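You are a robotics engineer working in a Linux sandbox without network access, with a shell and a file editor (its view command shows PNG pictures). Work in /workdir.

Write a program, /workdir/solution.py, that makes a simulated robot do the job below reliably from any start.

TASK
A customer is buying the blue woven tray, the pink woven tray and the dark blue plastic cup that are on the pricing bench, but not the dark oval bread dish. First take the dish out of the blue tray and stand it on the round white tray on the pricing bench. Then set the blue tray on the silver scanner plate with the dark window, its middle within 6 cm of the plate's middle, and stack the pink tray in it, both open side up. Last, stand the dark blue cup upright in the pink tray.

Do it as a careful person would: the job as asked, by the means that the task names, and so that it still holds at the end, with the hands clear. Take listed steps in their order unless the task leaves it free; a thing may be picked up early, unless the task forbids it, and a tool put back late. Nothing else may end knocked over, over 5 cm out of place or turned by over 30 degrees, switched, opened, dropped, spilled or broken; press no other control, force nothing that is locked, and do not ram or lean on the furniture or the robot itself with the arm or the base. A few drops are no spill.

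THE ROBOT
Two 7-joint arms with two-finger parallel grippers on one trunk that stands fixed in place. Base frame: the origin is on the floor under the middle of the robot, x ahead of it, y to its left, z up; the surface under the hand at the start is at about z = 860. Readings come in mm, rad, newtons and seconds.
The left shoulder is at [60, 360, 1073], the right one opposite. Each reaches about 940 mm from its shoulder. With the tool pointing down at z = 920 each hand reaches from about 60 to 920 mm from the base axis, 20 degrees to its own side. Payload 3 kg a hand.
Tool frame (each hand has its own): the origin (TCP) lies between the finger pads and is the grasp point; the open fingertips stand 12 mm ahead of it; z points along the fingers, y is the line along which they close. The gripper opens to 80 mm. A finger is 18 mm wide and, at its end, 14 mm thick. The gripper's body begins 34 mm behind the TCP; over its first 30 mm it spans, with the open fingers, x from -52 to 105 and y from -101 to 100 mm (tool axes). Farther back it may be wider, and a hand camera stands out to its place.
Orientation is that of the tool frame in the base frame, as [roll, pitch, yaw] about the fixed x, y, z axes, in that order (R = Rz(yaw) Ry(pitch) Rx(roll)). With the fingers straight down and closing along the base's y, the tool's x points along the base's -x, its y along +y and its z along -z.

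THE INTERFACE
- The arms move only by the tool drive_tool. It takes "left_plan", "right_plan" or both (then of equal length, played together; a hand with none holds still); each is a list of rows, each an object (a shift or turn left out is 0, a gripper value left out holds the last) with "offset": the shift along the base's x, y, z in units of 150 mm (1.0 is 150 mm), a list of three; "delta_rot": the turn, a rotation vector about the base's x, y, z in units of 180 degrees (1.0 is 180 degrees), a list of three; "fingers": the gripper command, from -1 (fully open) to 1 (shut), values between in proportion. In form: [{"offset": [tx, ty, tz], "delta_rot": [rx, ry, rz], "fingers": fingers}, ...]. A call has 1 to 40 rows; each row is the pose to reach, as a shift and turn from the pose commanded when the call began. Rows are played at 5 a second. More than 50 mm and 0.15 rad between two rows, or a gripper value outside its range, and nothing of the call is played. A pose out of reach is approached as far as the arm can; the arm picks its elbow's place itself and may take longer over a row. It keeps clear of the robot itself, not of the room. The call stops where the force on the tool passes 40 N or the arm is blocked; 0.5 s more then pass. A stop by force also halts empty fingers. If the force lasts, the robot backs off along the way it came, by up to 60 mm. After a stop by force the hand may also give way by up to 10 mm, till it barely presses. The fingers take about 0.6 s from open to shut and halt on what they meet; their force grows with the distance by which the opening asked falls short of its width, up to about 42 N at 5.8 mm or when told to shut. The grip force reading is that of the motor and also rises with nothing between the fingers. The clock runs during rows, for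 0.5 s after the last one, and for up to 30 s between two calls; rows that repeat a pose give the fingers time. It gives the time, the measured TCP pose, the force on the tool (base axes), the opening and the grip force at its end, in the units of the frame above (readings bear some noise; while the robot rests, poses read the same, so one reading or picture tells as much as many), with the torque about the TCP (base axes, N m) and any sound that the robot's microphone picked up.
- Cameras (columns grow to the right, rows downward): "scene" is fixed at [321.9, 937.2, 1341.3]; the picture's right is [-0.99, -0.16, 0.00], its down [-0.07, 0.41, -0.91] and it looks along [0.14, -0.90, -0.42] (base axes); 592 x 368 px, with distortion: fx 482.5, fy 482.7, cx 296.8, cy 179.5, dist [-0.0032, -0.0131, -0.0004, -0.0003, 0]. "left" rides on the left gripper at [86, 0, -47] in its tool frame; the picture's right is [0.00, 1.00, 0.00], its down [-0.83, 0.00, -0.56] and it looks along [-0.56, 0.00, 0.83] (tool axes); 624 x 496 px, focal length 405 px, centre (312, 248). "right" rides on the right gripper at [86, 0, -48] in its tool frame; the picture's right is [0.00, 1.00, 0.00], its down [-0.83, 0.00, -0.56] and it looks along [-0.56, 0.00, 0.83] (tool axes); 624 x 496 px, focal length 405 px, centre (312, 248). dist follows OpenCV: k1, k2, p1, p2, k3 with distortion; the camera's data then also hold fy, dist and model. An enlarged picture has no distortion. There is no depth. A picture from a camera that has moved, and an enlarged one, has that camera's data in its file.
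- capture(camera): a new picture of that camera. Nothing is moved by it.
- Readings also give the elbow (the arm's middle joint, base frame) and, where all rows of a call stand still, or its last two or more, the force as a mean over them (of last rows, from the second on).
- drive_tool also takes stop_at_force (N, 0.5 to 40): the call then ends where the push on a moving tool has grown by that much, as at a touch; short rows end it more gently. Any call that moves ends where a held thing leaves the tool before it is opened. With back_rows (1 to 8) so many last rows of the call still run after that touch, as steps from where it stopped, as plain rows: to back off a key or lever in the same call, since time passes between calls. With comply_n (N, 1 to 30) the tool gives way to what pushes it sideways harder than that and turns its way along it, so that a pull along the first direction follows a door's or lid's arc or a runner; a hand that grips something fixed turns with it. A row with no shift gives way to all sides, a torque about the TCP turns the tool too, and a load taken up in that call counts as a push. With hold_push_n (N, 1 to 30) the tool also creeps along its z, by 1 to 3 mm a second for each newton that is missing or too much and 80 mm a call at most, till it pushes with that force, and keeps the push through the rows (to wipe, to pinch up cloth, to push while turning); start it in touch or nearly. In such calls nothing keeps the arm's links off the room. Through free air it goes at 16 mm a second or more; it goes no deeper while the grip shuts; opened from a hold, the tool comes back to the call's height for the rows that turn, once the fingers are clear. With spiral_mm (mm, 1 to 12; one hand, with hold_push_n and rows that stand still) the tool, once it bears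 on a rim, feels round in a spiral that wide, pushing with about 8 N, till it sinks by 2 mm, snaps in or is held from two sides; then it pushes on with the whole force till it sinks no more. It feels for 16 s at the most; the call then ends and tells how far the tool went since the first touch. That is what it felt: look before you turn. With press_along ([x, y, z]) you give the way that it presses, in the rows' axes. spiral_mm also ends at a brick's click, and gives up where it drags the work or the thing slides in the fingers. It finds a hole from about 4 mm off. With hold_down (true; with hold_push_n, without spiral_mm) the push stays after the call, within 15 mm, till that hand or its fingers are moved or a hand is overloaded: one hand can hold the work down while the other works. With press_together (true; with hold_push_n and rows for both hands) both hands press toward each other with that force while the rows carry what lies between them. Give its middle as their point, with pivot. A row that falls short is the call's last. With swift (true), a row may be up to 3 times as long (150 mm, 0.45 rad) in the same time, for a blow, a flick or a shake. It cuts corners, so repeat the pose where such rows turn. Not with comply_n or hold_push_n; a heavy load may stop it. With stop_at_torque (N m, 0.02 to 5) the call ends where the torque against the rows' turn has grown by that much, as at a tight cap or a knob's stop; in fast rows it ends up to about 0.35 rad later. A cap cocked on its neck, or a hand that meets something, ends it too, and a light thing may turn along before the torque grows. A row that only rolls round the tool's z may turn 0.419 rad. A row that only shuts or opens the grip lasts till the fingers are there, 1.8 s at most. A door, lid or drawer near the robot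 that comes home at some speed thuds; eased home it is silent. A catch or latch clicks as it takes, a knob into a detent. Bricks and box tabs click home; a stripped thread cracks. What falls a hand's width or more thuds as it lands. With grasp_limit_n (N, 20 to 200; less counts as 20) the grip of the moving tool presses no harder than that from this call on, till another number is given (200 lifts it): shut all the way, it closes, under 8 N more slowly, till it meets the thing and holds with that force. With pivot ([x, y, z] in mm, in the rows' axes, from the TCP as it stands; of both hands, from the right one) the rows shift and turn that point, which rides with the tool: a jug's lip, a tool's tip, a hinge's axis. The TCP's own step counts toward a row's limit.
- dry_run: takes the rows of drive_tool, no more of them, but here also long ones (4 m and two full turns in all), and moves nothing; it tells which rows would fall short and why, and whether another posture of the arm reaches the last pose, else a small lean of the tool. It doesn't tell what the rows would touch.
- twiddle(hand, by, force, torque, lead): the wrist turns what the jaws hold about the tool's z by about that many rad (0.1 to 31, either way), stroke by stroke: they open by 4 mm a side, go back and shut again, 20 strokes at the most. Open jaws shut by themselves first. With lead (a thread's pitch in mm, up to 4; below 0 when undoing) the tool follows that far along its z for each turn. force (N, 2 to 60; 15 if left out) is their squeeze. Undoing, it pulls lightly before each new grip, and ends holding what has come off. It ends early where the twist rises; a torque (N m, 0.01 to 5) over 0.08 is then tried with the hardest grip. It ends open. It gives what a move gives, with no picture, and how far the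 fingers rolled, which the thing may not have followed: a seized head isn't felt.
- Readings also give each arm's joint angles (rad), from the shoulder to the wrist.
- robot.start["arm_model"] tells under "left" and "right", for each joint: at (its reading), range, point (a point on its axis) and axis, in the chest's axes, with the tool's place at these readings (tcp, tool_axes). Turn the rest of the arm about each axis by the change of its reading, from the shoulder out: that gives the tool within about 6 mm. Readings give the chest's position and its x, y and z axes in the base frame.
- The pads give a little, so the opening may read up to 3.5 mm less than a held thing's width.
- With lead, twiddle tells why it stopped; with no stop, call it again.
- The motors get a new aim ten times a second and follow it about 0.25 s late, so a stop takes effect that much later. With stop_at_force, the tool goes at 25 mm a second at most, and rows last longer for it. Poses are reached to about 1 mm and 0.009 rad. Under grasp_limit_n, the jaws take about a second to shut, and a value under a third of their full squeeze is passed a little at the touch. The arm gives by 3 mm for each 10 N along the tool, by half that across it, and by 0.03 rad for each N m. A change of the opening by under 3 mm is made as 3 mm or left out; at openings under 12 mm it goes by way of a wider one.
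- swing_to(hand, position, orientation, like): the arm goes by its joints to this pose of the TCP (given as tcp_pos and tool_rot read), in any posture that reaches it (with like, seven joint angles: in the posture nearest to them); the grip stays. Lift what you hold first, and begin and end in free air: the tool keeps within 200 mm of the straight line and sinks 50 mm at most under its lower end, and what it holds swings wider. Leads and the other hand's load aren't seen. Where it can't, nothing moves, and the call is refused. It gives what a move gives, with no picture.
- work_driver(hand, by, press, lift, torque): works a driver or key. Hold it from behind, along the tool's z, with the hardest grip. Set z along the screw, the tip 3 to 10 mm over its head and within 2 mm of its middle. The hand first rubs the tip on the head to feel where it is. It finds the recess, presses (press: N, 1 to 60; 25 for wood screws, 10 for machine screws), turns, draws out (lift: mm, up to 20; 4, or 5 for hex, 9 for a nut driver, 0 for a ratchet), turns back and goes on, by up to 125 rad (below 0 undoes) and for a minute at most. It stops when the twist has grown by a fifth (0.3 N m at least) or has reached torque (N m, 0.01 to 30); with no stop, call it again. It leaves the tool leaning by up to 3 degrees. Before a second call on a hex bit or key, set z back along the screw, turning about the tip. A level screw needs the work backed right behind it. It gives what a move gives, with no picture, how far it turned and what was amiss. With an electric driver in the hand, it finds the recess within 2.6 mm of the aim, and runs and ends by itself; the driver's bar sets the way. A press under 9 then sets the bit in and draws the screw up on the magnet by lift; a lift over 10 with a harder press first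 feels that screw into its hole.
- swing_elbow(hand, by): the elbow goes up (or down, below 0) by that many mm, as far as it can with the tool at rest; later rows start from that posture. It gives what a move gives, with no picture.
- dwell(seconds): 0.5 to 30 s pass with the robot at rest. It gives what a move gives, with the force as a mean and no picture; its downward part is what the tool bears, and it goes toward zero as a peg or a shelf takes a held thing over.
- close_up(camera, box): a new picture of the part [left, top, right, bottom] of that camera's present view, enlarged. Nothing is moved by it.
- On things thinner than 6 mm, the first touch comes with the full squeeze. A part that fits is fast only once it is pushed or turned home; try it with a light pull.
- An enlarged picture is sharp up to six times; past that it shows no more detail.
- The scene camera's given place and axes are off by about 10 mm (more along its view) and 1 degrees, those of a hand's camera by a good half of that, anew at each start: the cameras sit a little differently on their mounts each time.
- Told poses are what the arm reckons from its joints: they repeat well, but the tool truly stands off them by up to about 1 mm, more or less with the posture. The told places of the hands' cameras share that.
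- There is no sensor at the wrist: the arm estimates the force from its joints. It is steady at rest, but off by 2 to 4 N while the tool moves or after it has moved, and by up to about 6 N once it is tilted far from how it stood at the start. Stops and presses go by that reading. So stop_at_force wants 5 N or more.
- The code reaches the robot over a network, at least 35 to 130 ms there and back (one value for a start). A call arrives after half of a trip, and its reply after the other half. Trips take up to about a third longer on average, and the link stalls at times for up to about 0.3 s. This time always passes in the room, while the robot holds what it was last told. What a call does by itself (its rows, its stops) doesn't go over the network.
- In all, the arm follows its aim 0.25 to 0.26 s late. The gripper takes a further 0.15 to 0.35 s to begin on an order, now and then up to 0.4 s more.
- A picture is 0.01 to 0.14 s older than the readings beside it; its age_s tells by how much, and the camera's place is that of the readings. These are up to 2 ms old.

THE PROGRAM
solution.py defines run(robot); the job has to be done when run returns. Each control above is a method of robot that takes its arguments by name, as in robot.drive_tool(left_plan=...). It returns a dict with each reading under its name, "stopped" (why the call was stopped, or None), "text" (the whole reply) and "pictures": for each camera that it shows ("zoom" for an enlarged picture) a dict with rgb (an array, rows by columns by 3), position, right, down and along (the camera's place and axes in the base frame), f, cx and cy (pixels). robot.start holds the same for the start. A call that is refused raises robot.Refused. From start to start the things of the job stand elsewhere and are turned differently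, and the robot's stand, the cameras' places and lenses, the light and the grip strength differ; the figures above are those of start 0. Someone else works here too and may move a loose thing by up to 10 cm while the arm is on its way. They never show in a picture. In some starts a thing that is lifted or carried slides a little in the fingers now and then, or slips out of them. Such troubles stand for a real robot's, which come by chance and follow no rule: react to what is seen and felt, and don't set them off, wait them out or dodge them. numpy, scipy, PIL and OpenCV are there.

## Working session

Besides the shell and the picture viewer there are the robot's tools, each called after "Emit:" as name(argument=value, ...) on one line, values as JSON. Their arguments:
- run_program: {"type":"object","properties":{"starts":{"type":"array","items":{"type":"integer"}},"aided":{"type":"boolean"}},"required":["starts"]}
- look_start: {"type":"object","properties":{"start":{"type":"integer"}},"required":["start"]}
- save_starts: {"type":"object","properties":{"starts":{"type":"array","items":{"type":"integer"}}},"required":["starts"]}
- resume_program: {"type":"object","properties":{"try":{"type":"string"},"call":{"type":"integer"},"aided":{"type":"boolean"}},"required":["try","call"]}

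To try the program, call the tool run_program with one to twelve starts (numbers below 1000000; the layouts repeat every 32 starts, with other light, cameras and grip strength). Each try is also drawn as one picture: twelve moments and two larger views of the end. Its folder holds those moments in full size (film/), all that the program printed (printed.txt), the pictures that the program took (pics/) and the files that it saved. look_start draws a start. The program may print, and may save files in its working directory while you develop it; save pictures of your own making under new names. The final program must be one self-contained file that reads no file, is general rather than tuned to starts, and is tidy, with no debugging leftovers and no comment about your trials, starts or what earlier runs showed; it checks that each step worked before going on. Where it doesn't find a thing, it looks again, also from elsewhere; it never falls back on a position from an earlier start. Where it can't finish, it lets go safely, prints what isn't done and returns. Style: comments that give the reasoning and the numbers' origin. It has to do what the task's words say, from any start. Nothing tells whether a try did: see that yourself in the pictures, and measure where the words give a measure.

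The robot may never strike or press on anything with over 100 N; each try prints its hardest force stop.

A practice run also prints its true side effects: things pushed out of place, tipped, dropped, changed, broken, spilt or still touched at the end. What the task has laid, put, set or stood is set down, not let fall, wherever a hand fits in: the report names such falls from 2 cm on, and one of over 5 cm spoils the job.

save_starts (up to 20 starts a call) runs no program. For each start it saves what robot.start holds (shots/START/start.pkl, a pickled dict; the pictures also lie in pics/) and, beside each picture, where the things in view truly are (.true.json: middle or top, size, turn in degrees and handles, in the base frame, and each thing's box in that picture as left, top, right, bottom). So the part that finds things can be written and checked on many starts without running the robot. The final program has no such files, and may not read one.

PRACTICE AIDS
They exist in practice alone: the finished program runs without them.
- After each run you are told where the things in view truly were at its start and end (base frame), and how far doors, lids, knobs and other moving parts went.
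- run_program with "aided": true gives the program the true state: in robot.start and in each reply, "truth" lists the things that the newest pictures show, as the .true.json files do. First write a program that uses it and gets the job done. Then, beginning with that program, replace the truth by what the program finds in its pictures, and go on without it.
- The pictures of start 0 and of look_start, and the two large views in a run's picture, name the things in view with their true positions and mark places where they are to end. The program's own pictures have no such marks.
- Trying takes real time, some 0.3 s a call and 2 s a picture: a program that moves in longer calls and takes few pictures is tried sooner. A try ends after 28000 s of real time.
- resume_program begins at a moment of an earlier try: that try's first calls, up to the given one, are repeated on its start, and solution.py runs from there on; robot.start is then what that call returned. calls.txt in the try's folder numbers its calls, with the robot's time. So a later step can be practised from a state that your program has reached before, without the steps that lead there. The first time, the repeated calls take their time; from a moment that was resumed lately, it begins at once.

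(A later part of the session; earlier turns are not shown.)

```bash
cd /workdir; sed -n 1,520p solution.py
```

```text
"""Dish onto the round tray, blue tray onto the scanner plate, pink tray into it, cup into that.

The hand cameras are calibrated on the plate's window and then find every thing by fitting its
known outline to the pictures. The job is a loop: survey the bench, take the first step that is
not done, plan a clear grip and path for it, carry it out. A thing that was moved or has slipped
is simply found again by the next survey. All things are open vessels, so all are held alike, by
pinching the wall under the rim; only a cup that has fallen over is clasped round its body.

Lengths are in mm, angles in degrees, poses are 4 x 4 matrices in the base frame.
"""
import itertools
from dataclasses import dataclass, replace

import cv2
import numpy as np
from scipy.ndimage import maximum_filter1d
from scipy.optimize import least_squares
from scipy.spatial import ConvexHull, cKDTree
from scipy.spatial.transform import Rotation

BENCH = 860.0       # given with the robot's description
PLATE_TOP = 862.0   # the scanner plate is a 2 mm sheet on the bench
UP = np.array([0.0, 0.0, 1.0])


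# ---------------------------------------------------------------- poses

def make_pose(position=(0, 0, 0), rotation=np.eye(3)):
    pose = np.eye(4)
    pose[:3, :3], pose[:3, 3] = rotation, position
    return pose


def turn(axis, degrees):
    return Rotation.from_euler(axis, degrees, degrees=True).as_matrix()


def level_pose(x, y, z, yaw):
    return make_pose((x, y, z), turn("z", yaw))


def shifted(pose, offset):
    return make_pose(pose[:3, 3] + offset, pose[:3, :3])


def nudged(pose, step, about):
    """The pose shifted by step[:3] and turned by the rotation vector step[3:] (rad) round a point."""
    rotation = Rotation.from_rotvec(step[3:]).as_matrix()
    return make_pose(about + rotation @ (pose[:3, 3] - about) + step[:3], rotation @ pose[:3, :3])


def place(pose, points):
    return np.asarray(points) @ pose[:3, :3].T + pose[:3, 3]


def unit(vector):
    return vector / np.linalg.norm(vector, axis=-1, keepdims=True)


def heading(vector):
    return np.degrees(np.arctan2(vector[1], vector[0]))


def direction(degrees):
    return turn("z", degrees)[:, 0]


def wrap(degrees, period=360.0):
    return (degrees + period / 2) % period - period / 2


def yaw_of(pose):
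    return heading(pose[:3, 0])


def tilt_of(pose):
    return np.degrees(np.arccos(np.clip(pose[2, 2], -1, 1)))


def is_lying(pose):
    return tilt_of(pose) > 45


def apart(a, b):
    """Distance between two poses, seen from above."""
    return np.linalg.norm(a[:2, 3] - b[:2, 3])


def turned_like(pose, other, period):
    """The same placing of a symmetric thing, with its frame turned as near the other's as can be."""
    angle = yaw_of(np.linalg.inv(pose) @ other)
    return pose @ level_pose(0, 0, 0, angle - wrap(angle, period) if period else angle)


def rotation_between(a, b):
    return Rotation.from_matrix(b[:3, :3] @ a[:3, :3].T).as_rotvec()


def blend(a, b, share):
    step = np.r_[b[:3, 3] - a[:3, 3], rotation_between(a, b)]
    return nudged(a, share * step, a[:3, 3])


# ---------------------------------------------------------------- the things

def oval(half_x, half_y, z, power=2.0, count=120):
    """A superellipse at a height; the higher the power, the squarer it is."""
    angle = np.linspace(0, 2 * np.pi, count, endpoint=False)
    ray = np.c_[np.cos(angle), np.sin(angle)]
    ray /= (np.abs(ray) ** power).sum(1, keepdims=True) ** (1 / power)
    return np.c_[ray * (half_x, half_y), np.full(count, z)]


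def oblong(corner, middle, z, counts=(48, 72)):
    """A rectangle whose sides bulge from the half sizes at a corner to those at mid-side."""
    across, along = ((np.arange(n) + 0.5) * 2 / n - 1 for n in counts)
    end = np.c_[middle[0] + (corner[0] - middle[0]) * across ** 2, corner[1] * across]
    side = np.c_[-corner[0] * along, middle[1] + (corner[1] - middle[1]) * along ** 2]
    ring = np.vstack([end, side, -end, -side])
    return np.c_[ring, np.full(len(ring), z)]


def dipped(rim, depth, half_width):
    """A rim that sinks towards the middle of both its ends."""
    return rim - np.outer(depth * np.maximum(1 - (rim[:, 1] / half_width) ** 2, 0), UP)


def thin_out(points, spacing):
    return points[np.unique(np.round(points / spacing), axis=0, return_index=True)[1]]


@dataclass
class Shape:
    """An open vessel in its own frame: origin in the middle of its foot, x along its length."""
    label: str
    rim: np.ndarray         # outer edge of the rim, anticlockwise
    foot: np.ndarray        # edge of the floor, point for point under the rim
    colour: tuple           # RGB weights under which it is brighter than what surrounds it
    contrast: float         # its usual step in that colour, as a share of the local brightness
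    period: float           # turn after which it looks the same; 0 if it is round
    floor: float = 0.0      # height of the floor's upper face
    wall: float = 0.0       # outward lean of the wall where it is pinched
    pinch: tuple = (0, 0)   # distance out and height of the pinch: under the rim's lip, as deep as it allows

    def __post_init__(self):
        walls = [self.foot + share * (self.rim - self.foot) for share in np.linspace(1, 0, 22)]
        floor = [self.foot * share for share in np.linspace(1, 0, 30)]
        self.skin = thin_out(np.vstack(walls + floor), 6.0)
        self.corners = np.vstack([self.rim[::3], self.foot[::3]])
        tangent = np.roll(self.rim, -1, 0) - np.roll(self.rim, 1, 0)
        self.outward = unit(np.cross(tangent, self.rim - self.foot + 1e-6 * UP))   # the wall's normals
        self.height = self.rim[:, 2].max()
        self.radius = np.linalg.norm(self.rim[:, :2], axis=1).max()

    def bears(self, pose, points):
        """Whether any point is in the vessel or straight over it, by twice what vision may be off."""
        corners = place(pose, self.corners)
        faces = ConvexHull(np.vstack([corners, corners + 200 * UP])).equations
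        return (points @ faces[:, :3].T + faces[:, 3]).max(1).min() < -4

    def middle(self, pose):
        """Middle of the opening."""
        return place(pose, self.height * UP)

    def tipped(self, pose, degrees):
        """The pose of a thing that leans, leaning further about its lowest point."""
        corners, axis = place(pose, self.corners), unit(np.cross(UP, pose[:3, 2]))
        return nudged(pose, np.r_[0, 0, 0, np.radians(degrees) * axis], corners[corners[:, 2].argmin()])


def woven_tray(label, colour, contrast):
    return Shape(label, dipped(oblong((200.3, 135.3), (204.7, 137.7), 61.0), 6.5, 135),
                 oblong((140.0, 96.0), (140.0, 108.0), 0.0), colour, contrast, 180,
                 floor=4.0, wall=26.0, pinch=(128.0, 48.5))


# Sizes and colour steps are measured on rectified pictures of the things themselves.
SHAPES = {
    "round": Shape("round white tray", oval(127.5, 127.5, 30.0), oval(100, 100, 0),
                   (1 / 3, 1 / 3, 1 / 3), 0.40, 0, floor=3.0),
    "blue": woven_tray("blue tray", (-1, 0.5, 0.5), 0.30),
    "pink": woven_tray("pink tray", (2, -0.5, -0.5), 0.45),
    "dish": Shape("bread dish", dipped(oval(132, 65.4, 66.4, 2.6), 3.7, 20), oval(83, 43, 0, 2.6),
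                  (-1 / 3, -1 / 3, -1 / 3), 0.70, 180, wall=30.0, pinch=(60.0, 59.0)),
    "cup": Shape("dark blue cup", oval(37.2, 37.2, 99.5, count=48), oval(27.5, 27.5, 0, count=48),
                 (-1, 0, 1), 0.70, 0, wall=5.5, pinch=(33.3, 74.0)),
}
# From above, a fallen cup is nearly a rectangle; in that one's frame its mouth points along x.
LYING_CUP = replace(SHAPES["cup"], rim=oblong((50, 32), (50, 32), 32.0, (24, 32)),
                    foot=oblong((50, 32), (50, 32), 0.0, (24, 32)), period=180)
ON_ITS_SIDE = make_pose((-50, 0, 27.5), turn("y", 90 - SHAPES["cup"].wall))
WINDOW = Shape("scanner window", oblong((75, 55), (75, 55), 0.0, (24, 32)),
               oblong((75, 55), (75, 55), 0.0, (24, 32)), (0, -0.5, -0.5), 0.80, 180)


# ---------------------------------------------------------------- pictures

class View:
    """One picture with its camera's pose. `mount` is the correction found by calibration."""

    def __init__(self, picture, mount=np.zeros(6)):
        self.rgb = cv2.GaussianBlur(picture["rgb"].astype(np.float32), (0, 0), 0.7)
        self.f = picture["f"]
        self.centre = np.array([picture["cx"], picture["cy"]]) - 0.5
        axes = np.c_[picture["right"], picture["down"], picture["along"]]
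        self.told = make_pose(picture["position"], Rotation.from_matrix(axes).as_matrix())
        self.covered = np.zeros(self.rgb.shape[:2], np.uint8)
        self.correct(mount)

    def correct(self, mount):
        self.pose = self.told @ make_pose(mount[:3], Rotation.from_rotvec(mount[3:]).as_matrix())

    def local(self, points):
        return (points - self.pose[:3, 3]) @ self.pose[:3, :3]

    def project(self, points):
        """Pixels of base-frame points; what lies behind the camera lands far outside."""
        local = self.local(points)
        pixels = local[..., :2] / np.maximum(local[..., 2:], 1.0) * self.f + self.centre
        return np.where(local[..., 2:] > 20, pixels, -1e4)

    def cover(self, mask, points):
        """Mark the silhouette of a convex body."""
        points = points[self.local(points)[:, 2] > 20]
        if len(points) > 2:
            pixels = np.clip(self.project(points), -1e4, 1e4).astype(np.int32)
            cv2.fillConvexPoly(mask, cv2.convexHull(pixels), 1)

    def mask(self, bodies):
        """Where the robot or one of these bodies is in the way, widened for the edges' blur."""
        mask = self.covered.copy()
        for points in bodies:
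            self.cover(mask, points)
        mask[[0, -1]] = mask[:, [0, -1]] = 1
        return cv2.dilate(mask, np.ones((7, 7), np.uint8))

    def sample(self, pixels):
        pixels = pixels.astype(np.float32)
        return cv2.remap(self.rgb, pixels[..., 0], pixels[..., 1], cv2.INTER_LINEAR,
                         borderMode=cv2.BORDER_REPLICATE)


def is_open(mask, pixels):
    column = np.clip(np.rint(pixels[..., 0]), 0, mask.shape[1] - 1).astype(int)
    row = np.clip(np.rint(pixels[..., 1]), 0, mask.shape[0] - 1).astype(int)
    return mask[row, column] == 0


def colour_step(shape, inside, outside):
    """How much more like the thing one colour is than another; 1 for its usual edge.

    Dividing by the brightness makes this the same under any exposure and in shadow."""
    brightness = (inside + outside).mean(-1) / 2 + 10
    return (inside - outside) @ np.float32(shape.colour) / brightness / shape.contrast


def outline(view, shape, pose):
    """Base-frame points along a thing's outline in a view, in order, and which of them show.

    A flared vessel hides its walls under its rim; where an outer wall shows by more than the
    rim's lip covers (6 degrees), the rim makes no edge. The tall cup shows flanks and foot too."""
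    rim = place(pose, shape.rim)
    if shape.height < shape.radius:
        slant = (unit(view.pose[:3, 3] - rim) * (shape.outward @ pose[:3, :3].T)).sum(1)
        return rim, (slant < 0.1) | (shape.height == 0)
    points = np.vstack([rim, place(pose, shape.foot)])
    hull = points[cv2.convexHull(view.project(points).astype(np.float32), returnPoints=False)[:, 0]]
    hull = np.vstack([hull, hull[:1]])
    along = np.r_[0, np.cumsum(np.linalg.norm(np.diff(hull, axis=0), axis=1))]
    stops = np.linspace(0, along[-1], 80, endpoint=False)
    return np.stack([np.interp(stops, along, column) for column in hull.T], 1), np.ones(80, bool)


def outline_pixels(view, mask, shape, pose):
    """The outline's points that are in plain view: (points, pixels, outward normals, their share)."""
    points, shown = outline(view, shape, pose)
    tangent = unit(np.roll(points, -1, 0) - np.roll(points, 1, 0) + 1e-9)
    pixels = view.project(points)
    normal = unit((view.project(points + 0.5 * tangent) - pixels)[:, ::-1] * (1, -1) + 1e-9)
    inward = view.project(points + 0.005 * (points.mean(0) - points)) - pixels
    normal *= -np.sign((normal * inward).sum(1, keepdims=True))
    shown &= is_open(mask, pixels)
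    return points[shown], pixels[shown], normal[shown], shown.mean()


def match_edges(view, shape, pixels, normal, reach, zoom=1.0):
    """Offset (px) from each pixel along its normal to the thing's edge, and whether one is there.

    Edges are rounded, so from close by (`zoom` pixels a mm) they are sought in coarser steps."""
    offsets = np.arange(-reach - 3.5, reach + 3.6, 0.5)
    zoom = np.broadcast_to(zoom, len(pixels))
    step = (normal * zoom[:, None])[:, None]
    line = pixels[:, None] + offsets[:, None] * step
    profile = sum(view.sample(line + aside * step[..., ::-1] * (1, -1)) for aside in (-1.5, 0, 1.5)) / 3
    # The edge is placed by the plain difference, which blur does not bias towards the dark side.
    slope = (profile[:, 3:-9] - profile[:, 9:-3]) @ np.float32(shape.colour)
    offsets = offsets[6:-6]
    best = (slope * (1 - 0.4 * (offsets / reach) ** 2))[:, 1:-1].argmax(1) + 1
    rows = np.arange(len(pixels))
    before, peak, after = (slope[rows, best + k] for k in (-1, 0, 1))
    fine = np.clip((after - before) / np.maximum(2 * peak - before - after, 1e-3) / 2, -1, 1)
    sharp, soft = (colour_step(shape, profile[rows, best + 6 - k], profile[rows, best + 6 + k]) for k in (3, 6))
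    # A quarter of the usual step is what is left of an edge in deep shadow.
    return (offsets[best] + 0.5 * fine) * zoom, np.maximum(sharp, soft) > 0.25


@dataclass
class Fit:
    """A thing's fitted pose and how well the pictures bear it out."""
    pose: np.ndarray
    shown: float     # share of the outline in plain view, in the view that shows most
    support: float   # share of the outline in view that lies on an edge of the right colour
    points: int      # how many points that is
    doubt: float = 0.0   # by how much more support an unlikely pose has to make up for that

    @property
    def merit(self):
        return self.support - self.doubt


# How far (mm, mm, mm, rad, rad, rad) a fit may take a thing from its first guess.
STANDING = np.array([6, 6, 0.01, 1e-4, 1e-4, 0.04])
RESTING = np.array([6, 6, 3, 0.02, 0.02, 0.04])
FALLEN = np.array([10, 10, 5, 0.2, 0.2, 0.2])
ANY_POSE = np.array([30, 30, 30, 0.3, 0.3, 0.3])
IN_GRIP = np.array([3, 3, 3, 0.1, 0.1, 0.1])
UNCALIBRATED = np.array([10, 10, 10, 0.03, 0.03, 0.04])


def fit_outline(sights, shape, pose, freedom, pivot=None):
    """Move a pose until the outline lies on the edges in all sights, each a (view, mask).

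    Edges are sought within a shrinking reach, in pixels, or in mm where a pixel is less. Each
    picture may shift a little by itself: a calibrated camera is still 0.4 mm and 0.0015 rad off."""
    slack = [0.4 + 0.0015 * np.linalg.norm(view.local(pose[:3, 3])) for view, _ in sights]
    shows_turn = shape.period or is_lying(pose)
    freedom = np.r_[freedom * (1, 1, 1, 1, 1, 1 if shows_turn else 0.1), np.repeat(slack, 2)]
    moved = np.zeros(len(freedom))
    for reach in (9, 6, 4, 3, 3):
        about = shape.middle(pose) if pivot is None else pivot
        rows, misses, on_edge, shown = [np.zeros((0, len(moved)))], [[]], [[]], 0.0
        for index, (view, mask) in enumerate(sights):
            own = slice(6 + 2 * index, 8 + 2 * index)
            seen_at = shifted(pose, view.pose[:3, :2] @ moved[own])
            points, pixels, normal, share = outline_pixels(view, mask, shape, seen_at)
            if len(points) < 5:
                continue
            local = view.local(points)
            scale = view.f / local[:, 2]
            miss, strong = match_edges(view, shape, pixels, normal, reach, np.maximum(scale * 0.7, 1))
            by_local = np.c_[normal, -(normal * local[:, :2]).sum(1) / local[:, 2]] * scale[:, None]
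            by_point = by_local @ view.pose[:3, :3].T
            slopes = np.zeros((len(points), len(moved)))
            slopes[:, :6] = np.c_[by_point, np.cross(points - about, by_point)]
            slopes[:, own] = by_local[:, :2]
            # An edge is good to about 0.6 px, the modelled shape to about 0.8 mm.
            noise = np.hypot(0.6, 0.8 * scale)
            rows.append((slopes / noise[:, None])[strong])
            misses.append((miss / noise)[strong])
            on_edge.append(strong & (np.abs(miss) < 2 * noise))
            shown = max(shown, share)
        rows, misses, on_edge = np.vstack(rows), np.concatenate(misses), np.concatenate(on_edge)
        step = np.zeros(len(moved))
        for _ in range(4):
            # Stray edges are weighted down; neighbours err alike, so ten points count as one.
            weight = 0.1 / (1 + ((misses - rows @ step) / (0.4 * reach)) ** 2) ** 2
            step = np.linalg.solve(rows.T @ (rows * weight[:, None]) + np.diag(freedom ** -2.0),
                                   rows.T @ (weight * misses) - moved / freedom ** 2)
        moved += step
        pose = nudged(pose, step[:6], about)
    return Fit(pose, shown, on_edge.sum() / max(len(on_edge), 1), on_edge.sum())


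def blueness(sights, pose):
    """How much bluer a tray's inside is than its surroundings: about 1 if it is blue, -0.2 if pink.

    Both have one outline and a pale lip, so their edges alone do not tell them apart."""
    steps = [0.0]
    for view, mask in sights:
        pixels = view.project(np.array([place(pose, SHAPES["blue"].rim * (k, k, 1)) for k in (0.88, 1.12)]))
        steps += list(colour_step(SHAPES["blue"], *view.sample(pixels))[is_open(mask, pixels).all(0)])
    return np.median(steps)


def standing_guesses(sights, shape, foot_z, area, count=3):
    """The likeliest poses of a thing that stands upright with its middle in an area (x0, y0, x1, y1).

    The pictures are rectified at the rim's height, and the rim is slid and turned over them."""
    cell, gap, ways = 4.0, 2, 24
    border = int(shape.radius / cell) + 2
    xs, ys = (np.arange(low - border * cell, high + (border + 1) * cell, cell)
              for low, high in (area[::2], area[1::2]))
    plane = np.stack(np.meshgrid(xs, ys, [foot_z + shape.height], indexing="ij"), -1)[:, :, 0]
    votes = np.full((ways,) + plane.shape[:2], np.nan, np.float32)
    for view, mask in sights:
        pixels = view.project(plane)
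        flat = cv2.GaussianBlur(view.sample(pixels), (0, 0), 0.6)
        hidden = ~is_open(mask, pixels)
        for way in range(ways):
            dx, dy = gap * direction(way * 360 / ways)[:2]
            inside, outside = (cv2.warpAffine(flat, np.float32([[1, 0, s * dy], [0, 1, s * dx]]),
                                              flat.shape[1::-1], borderMode=cv2.BORDER_REPLICATE)
                               for s in (1, -1))
            vote = np.clip(colour_step(shape, inside, outside) / 0.7, -0.3, 1)
            votes[way] = np.fmax(votes[way], np.where(hidden, np.nan, vote))
    votes = np.nan_to_num(votes, nan=0.25)  # what no camera sees speaks only a little for a pose

    skip = len(shape.rim) // 48
    rim = shape.rim[skip // 2::skip]
    facing = heading((np.roll(shape.rim, -1, 0) - np.roll(shape.rim, 1, 0))[skip // 2::skip].T) - 90
    # Turn in steps that move the rim's far points by two cells.
    yaws = np.arange(0, shape.period or 1, np.degrees(2 * cell / shape.radius))
    size = (len(xs) - 2 * border, len(ys) - 2 * border)
    best, best_yaw = np.full(size, -1.0), np.zeros(size)
    for yaw in yaws:
        cells = np.rint(rim @ turn("z", yaw).T / cell).astype(int)[:, :2] + border
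        way = np.rint((facing + yaw) * ways / 360).astype(int) % ways
        score = sum(votes[w, i:i + size[0], j:j + size[1]] for w, (i, j) in zip(way, cells)) / len(rim)
        best_yaw[score > best] = yaw
        best = np.maximum(best, score)
    guesses = []
    for _ in range(count):
        i, j = np.unravel_index(best.argmax(), size)
        guesses.append(level_pose(xs[i + border], ys[j + border], foot_z, best_yaw[i, j]))
        best[max(i - 6, 0):i + 7, max(j - 6, 0):j + 7] = -1
    return guesses


def fit_window(views, area):
    """The scanner's window in the picture that shows it best; uncalibrated ones disagree on its place.

    Gaps in the outline weigh heavily, for the black label beside the window can pass for its end."""
    fits = [fit_outline(sights, WINDOW, guess, UNCALIBRATED)
            for sights in ([(view, view.mask([]))] for view in views)
            for guess in standing_guesses(sights, WINDOW, PLATE_TOP, area)]
    return max(fits, key=lambda fit: fit.points * fit.support ** 4)


def calibrate(views, window):
    """The camera's error on its mount and the window's pose, from views of the fixed window.

    Seen with the hand turned, the mount's error turns along while the window stays put."""
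    edges, near = [], np.r_[window[:2, 3] - 60, window[:2, 3] + 60]
    for view in views:
        pose = turned_like(fit_window([view], near).pose, window, WINDOW.period)
        points, pixels, normal, _ = outline_pixels(view, view.mask([]), WINDOW, pose)
        miss, strong = match_edges(view, WINDOW, pixels, normal, 3)
        good = strong & (np.abs(miss) < 1.5)
        edges.append((place(np.linalg.inv(pose), points[good]),
                      (pixels + miss[:, None] * normal)[good], normal[good]))

    def window_at(unknown):
        return level_pose(*(window[:2, 3] + unknown[6:8]), PLATE_TOP, yaw_of(window) + unknown[8])

    def misses(unknown):
        # Expected sizes: mount 4 mm and 0.007 rad an axis, edge bias 0.3 px, each arm pose 0.5 mm.
        parts = [unknown[:3] / 4, unknown[3:6] / 0.007, unknown[9:10] / 0.3, unknown[10:] / 0.5]
        for view, slack, (points, pixels, normal) in zip(views, unknown[10:].reshape(-1, 3), edges):
            view.correct(unknown[:6])
            seen = view.project(place(window_at(unknown), points) + slack)
            parts.append((((seen - pixels) * normal).sum(1) + unknown[9]) / 0.5)
        return np.concatenate(parts)

    found = least_squares(misses, np.zeros(10 + 3 * len(views)), x_scale="jac", loss="soft_l1", f_scale=3)
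    return found.x[:6], window_at(found.x)


# ---------------------------------------------------------------- the arms

HANDS = ("left", "right")
OTHER = {"left": "right", "right": "left"}
SIDE = {"left": 1, "right": -1}
SHOULDER = {hand: np.array([60.0, 360.0 * SIDE[hand], 1073.0]) for hand in HANDS}
WRIST = (0, 0, -207.0)   # the wrist's middle in the tool frame, from the arm model
CAMERA = make_pose((86, 0, -47.5), turn("y", -34.1) @ turn("z", 90))   # as described: right, down, along

# Steps per row (mm, rad): the drive allows 50 and 0.15; a thing held by its rim is swung gently.
BRISK, GENTLE, SLOW = (46.0, 0.135), (26.0, 0.075), (12.0, 0.05)


def box_corners(low, high):
    return np.array(list(itertools.product(*zip(low, high))), float)


def box_skin(low, high, spacing=8.0):
    axes = [np.linspace(a, b, int(np.ceil((b - a) / spacing)) + 1) for a, b in zip(low, high)]
    points = np.stack(np.meshgrid(*axes), -1).reshape(-1, 3)
    return points[((points == low) | (points == high)).any(1)]


# Boxes in the tool frame: the gripper's body as described, its camera, and the wrist behind both.
HAND_BOXES = (((-52, -101, -104), (34, 101, -34)), ((34, -24, -104), (105, 24, -34)),
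              ((-75, -75, -280), (75, 75, -104)))
HAND_SKIN = np.vstack([box_skin(*box, spacing) for box, spacing in zip(HAND_BOXES, (8, 8, 15))])


def fingers(opening, margin=0.0):
    """Corners of both fingers in the tool frame; they thicken from 14 mm towards the body."""
    inner = opening / 2 - margin
    corners = [(x * (9 + margin), y, z) for x in (-1, 1)
               for z, thick in ((12 + margin, 14), (-34, 28)) for y in (inner, inner + thick + 2 * margin)]
    return [np.array(corners) * (1, side, 1) for side in (-1, 1)]


def hand_skin(*openings, margin=0.0):
    """Points on the hand in the tool frame, with the fingers at each of these openings."""
    shares = np.linspace(0, 1, 8)[:, None, None]
    shanks = [tip + shares * (root - tip) for opening in openings for corners in fingers(opening, margin)
              for tip, root in [(corners[corners[:, 2] > 0], corners[corners[:, 2] < 0])]]
    return np.vstack([HAND_SKIN] + [shank.reshape(-1, 3) for shank in shanks])


def wrist_twist(hand, pose):
    """Roughly how far the last joint is from the middle of its range, which ends at 164 degrees.

    In the middle, the camera is turned 45 degrees from facing the shoulder."""
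    arm = heading(place(pose, WRIST) - SHOULDER[hand])
    return wrap(heading(-pose[:3, 0]) - arm + 45 * SIDE[hand])
```

View /workdir/runs/030_start312/film.png

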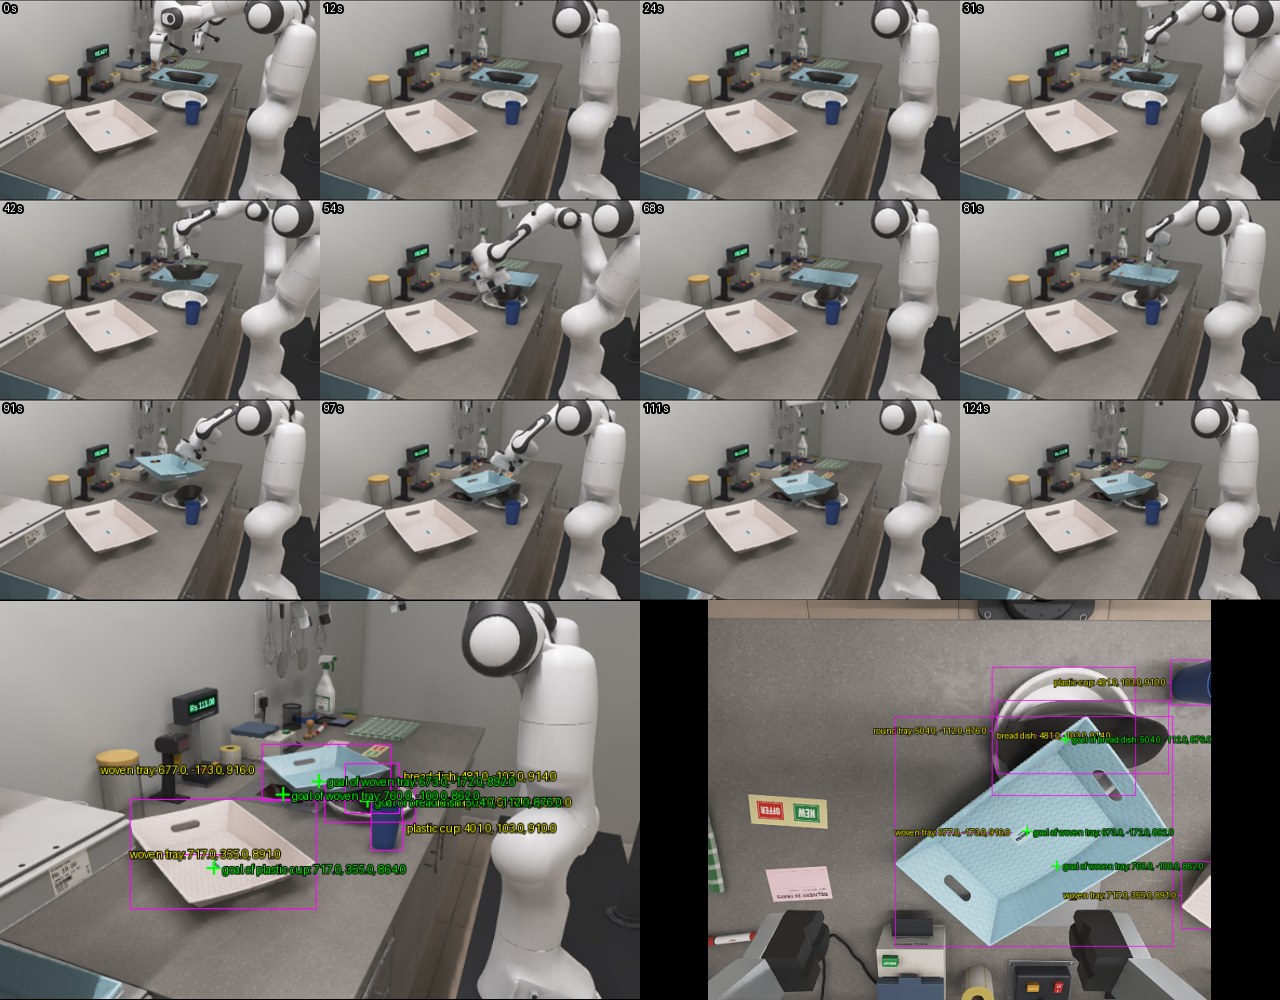

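```bash
cd /workdir; cat runs/030_start312/printed.txt; cut -c1-200 runs/030_start312/calls.txt | sed -n 30,100p; ls runs/030_start312/pics | head -80
```

```text
Setback: the blue tray is not where the fingers should hold it.
Setback: no clear grip on the bread dish is in reach.
Setback: the bread dish is not to be seen.
Setback: no clear grip on the bread dish is in reach.
Not done: stand the bread dish on the round white tray.
Not done: set the blue tray on the scanner plate.
Not done: stack the pink tray in the blue one.
Not done: stand the cup in the pink tray.
30 36.3 s capture
31 36.4 s capture
32 38.4 s drive_tool
33 39.9 s drive_tool
34 41.5 s drive_tool
35 43.1 s drive_tool
36 44.6 s drive_tool
37 46.2 s drive_tool
38 47.8 s drive_tool
39 47.9 s capture
40 47.9 s capture
41 49.2 s drive_tool
42 51.9 s drive_tool
43 54.0 s drive_tool
44 55.4 s drive_tool
45 57.0 s drive_tool
46 60.1 s drive_tool
47 60.2 s capture
48 60.3 s capture
49 68.1 s dry_run
50 70.6 s drive_tool
51 72.8 s drive_tool
52 72.9 s capture
53 73.0 s capture
54 75.4 s drive_tool
55 75.5 s capture
56 75.5 s capture
57 78.1 s drive_tool
58 79.7 s drive_tool
59 81.0 s drive_tool
60 81.1 s capture
61 81.2 s capture
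62 84.7 s drive_tool
63 86.2 s drive_tool
64 88.3 s drive_tool
65 89.8 s drive_tool
66 91.4 s drive_tool
67 93.1 s drive_tool
68 93.2 s capture
69 93.2 s capture
70 97.1 s drive_tool
71 98.7 s drive_tool
72 100.0 s drive_tool
73 101.2 s drive_tool
74 103.8 s drive_tool
75 103.8 s capture
76 104.0 s capture
77 108.4 s drive_tool
78 108.5 s capture
79 108.5 s capture
80 111.2 s drive_tool
81 111.3 s capture
82 111.4 s capture
83 114.2 s drive_tool
84 114.3 s capture
85 114.4 s capture
86 117.5 s drive_tool
87 117.5 s capture
88 117.6 s capture
89 121.5 s drive_tool
90 121.5 s capture
91 121.6 s capture
92 123.4 s drive_tool
93 123.4 s capture
94 123.5 s capture
000_left.json
000_left.png
000_right.json
000_right.png
000_scene.json
000_scene.png
002_left.json
002_left.png
003_right.json
003_right.png
006_left.json
006_left.png
008_left.json
008_left.png
011_left.json
011_left.png
013_right.json
013_right.png
016_right.json
016_right.png
018_right.json
018_right.png
020_left.json
020_left.png
021_right.json
021_right.png
026_left.json
026_left.png
027_right.json
027_right.png
030_left.json
030_left.png
031_right.json
031_right.png
036_left.json
036_left.png
037_right.json
037_right.png
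047_left.json
047_left.png
048_right.json
048_right.png
057_left.json
057_left.png
058_right.json
058_right.png
063_left.json
063_left.png
064_right.json
064_right.png
067_left.json
067_left.png
068_right.json
068_right.png
073_left.json
073_left.png
074_right.json
074_right.png
083_left.json
083_left.png
084_right.json
084_right.png
092_left.json
092_left.png
093_right.json
093_right.png
095_left.json
095_left.png
096_right.json
096_right.png
099_left.json
099_left.png
100_right.json
100_right.png
102_left.json
102_left.png
103_right.json
103_right.png
106_left.json
106_left.png
```

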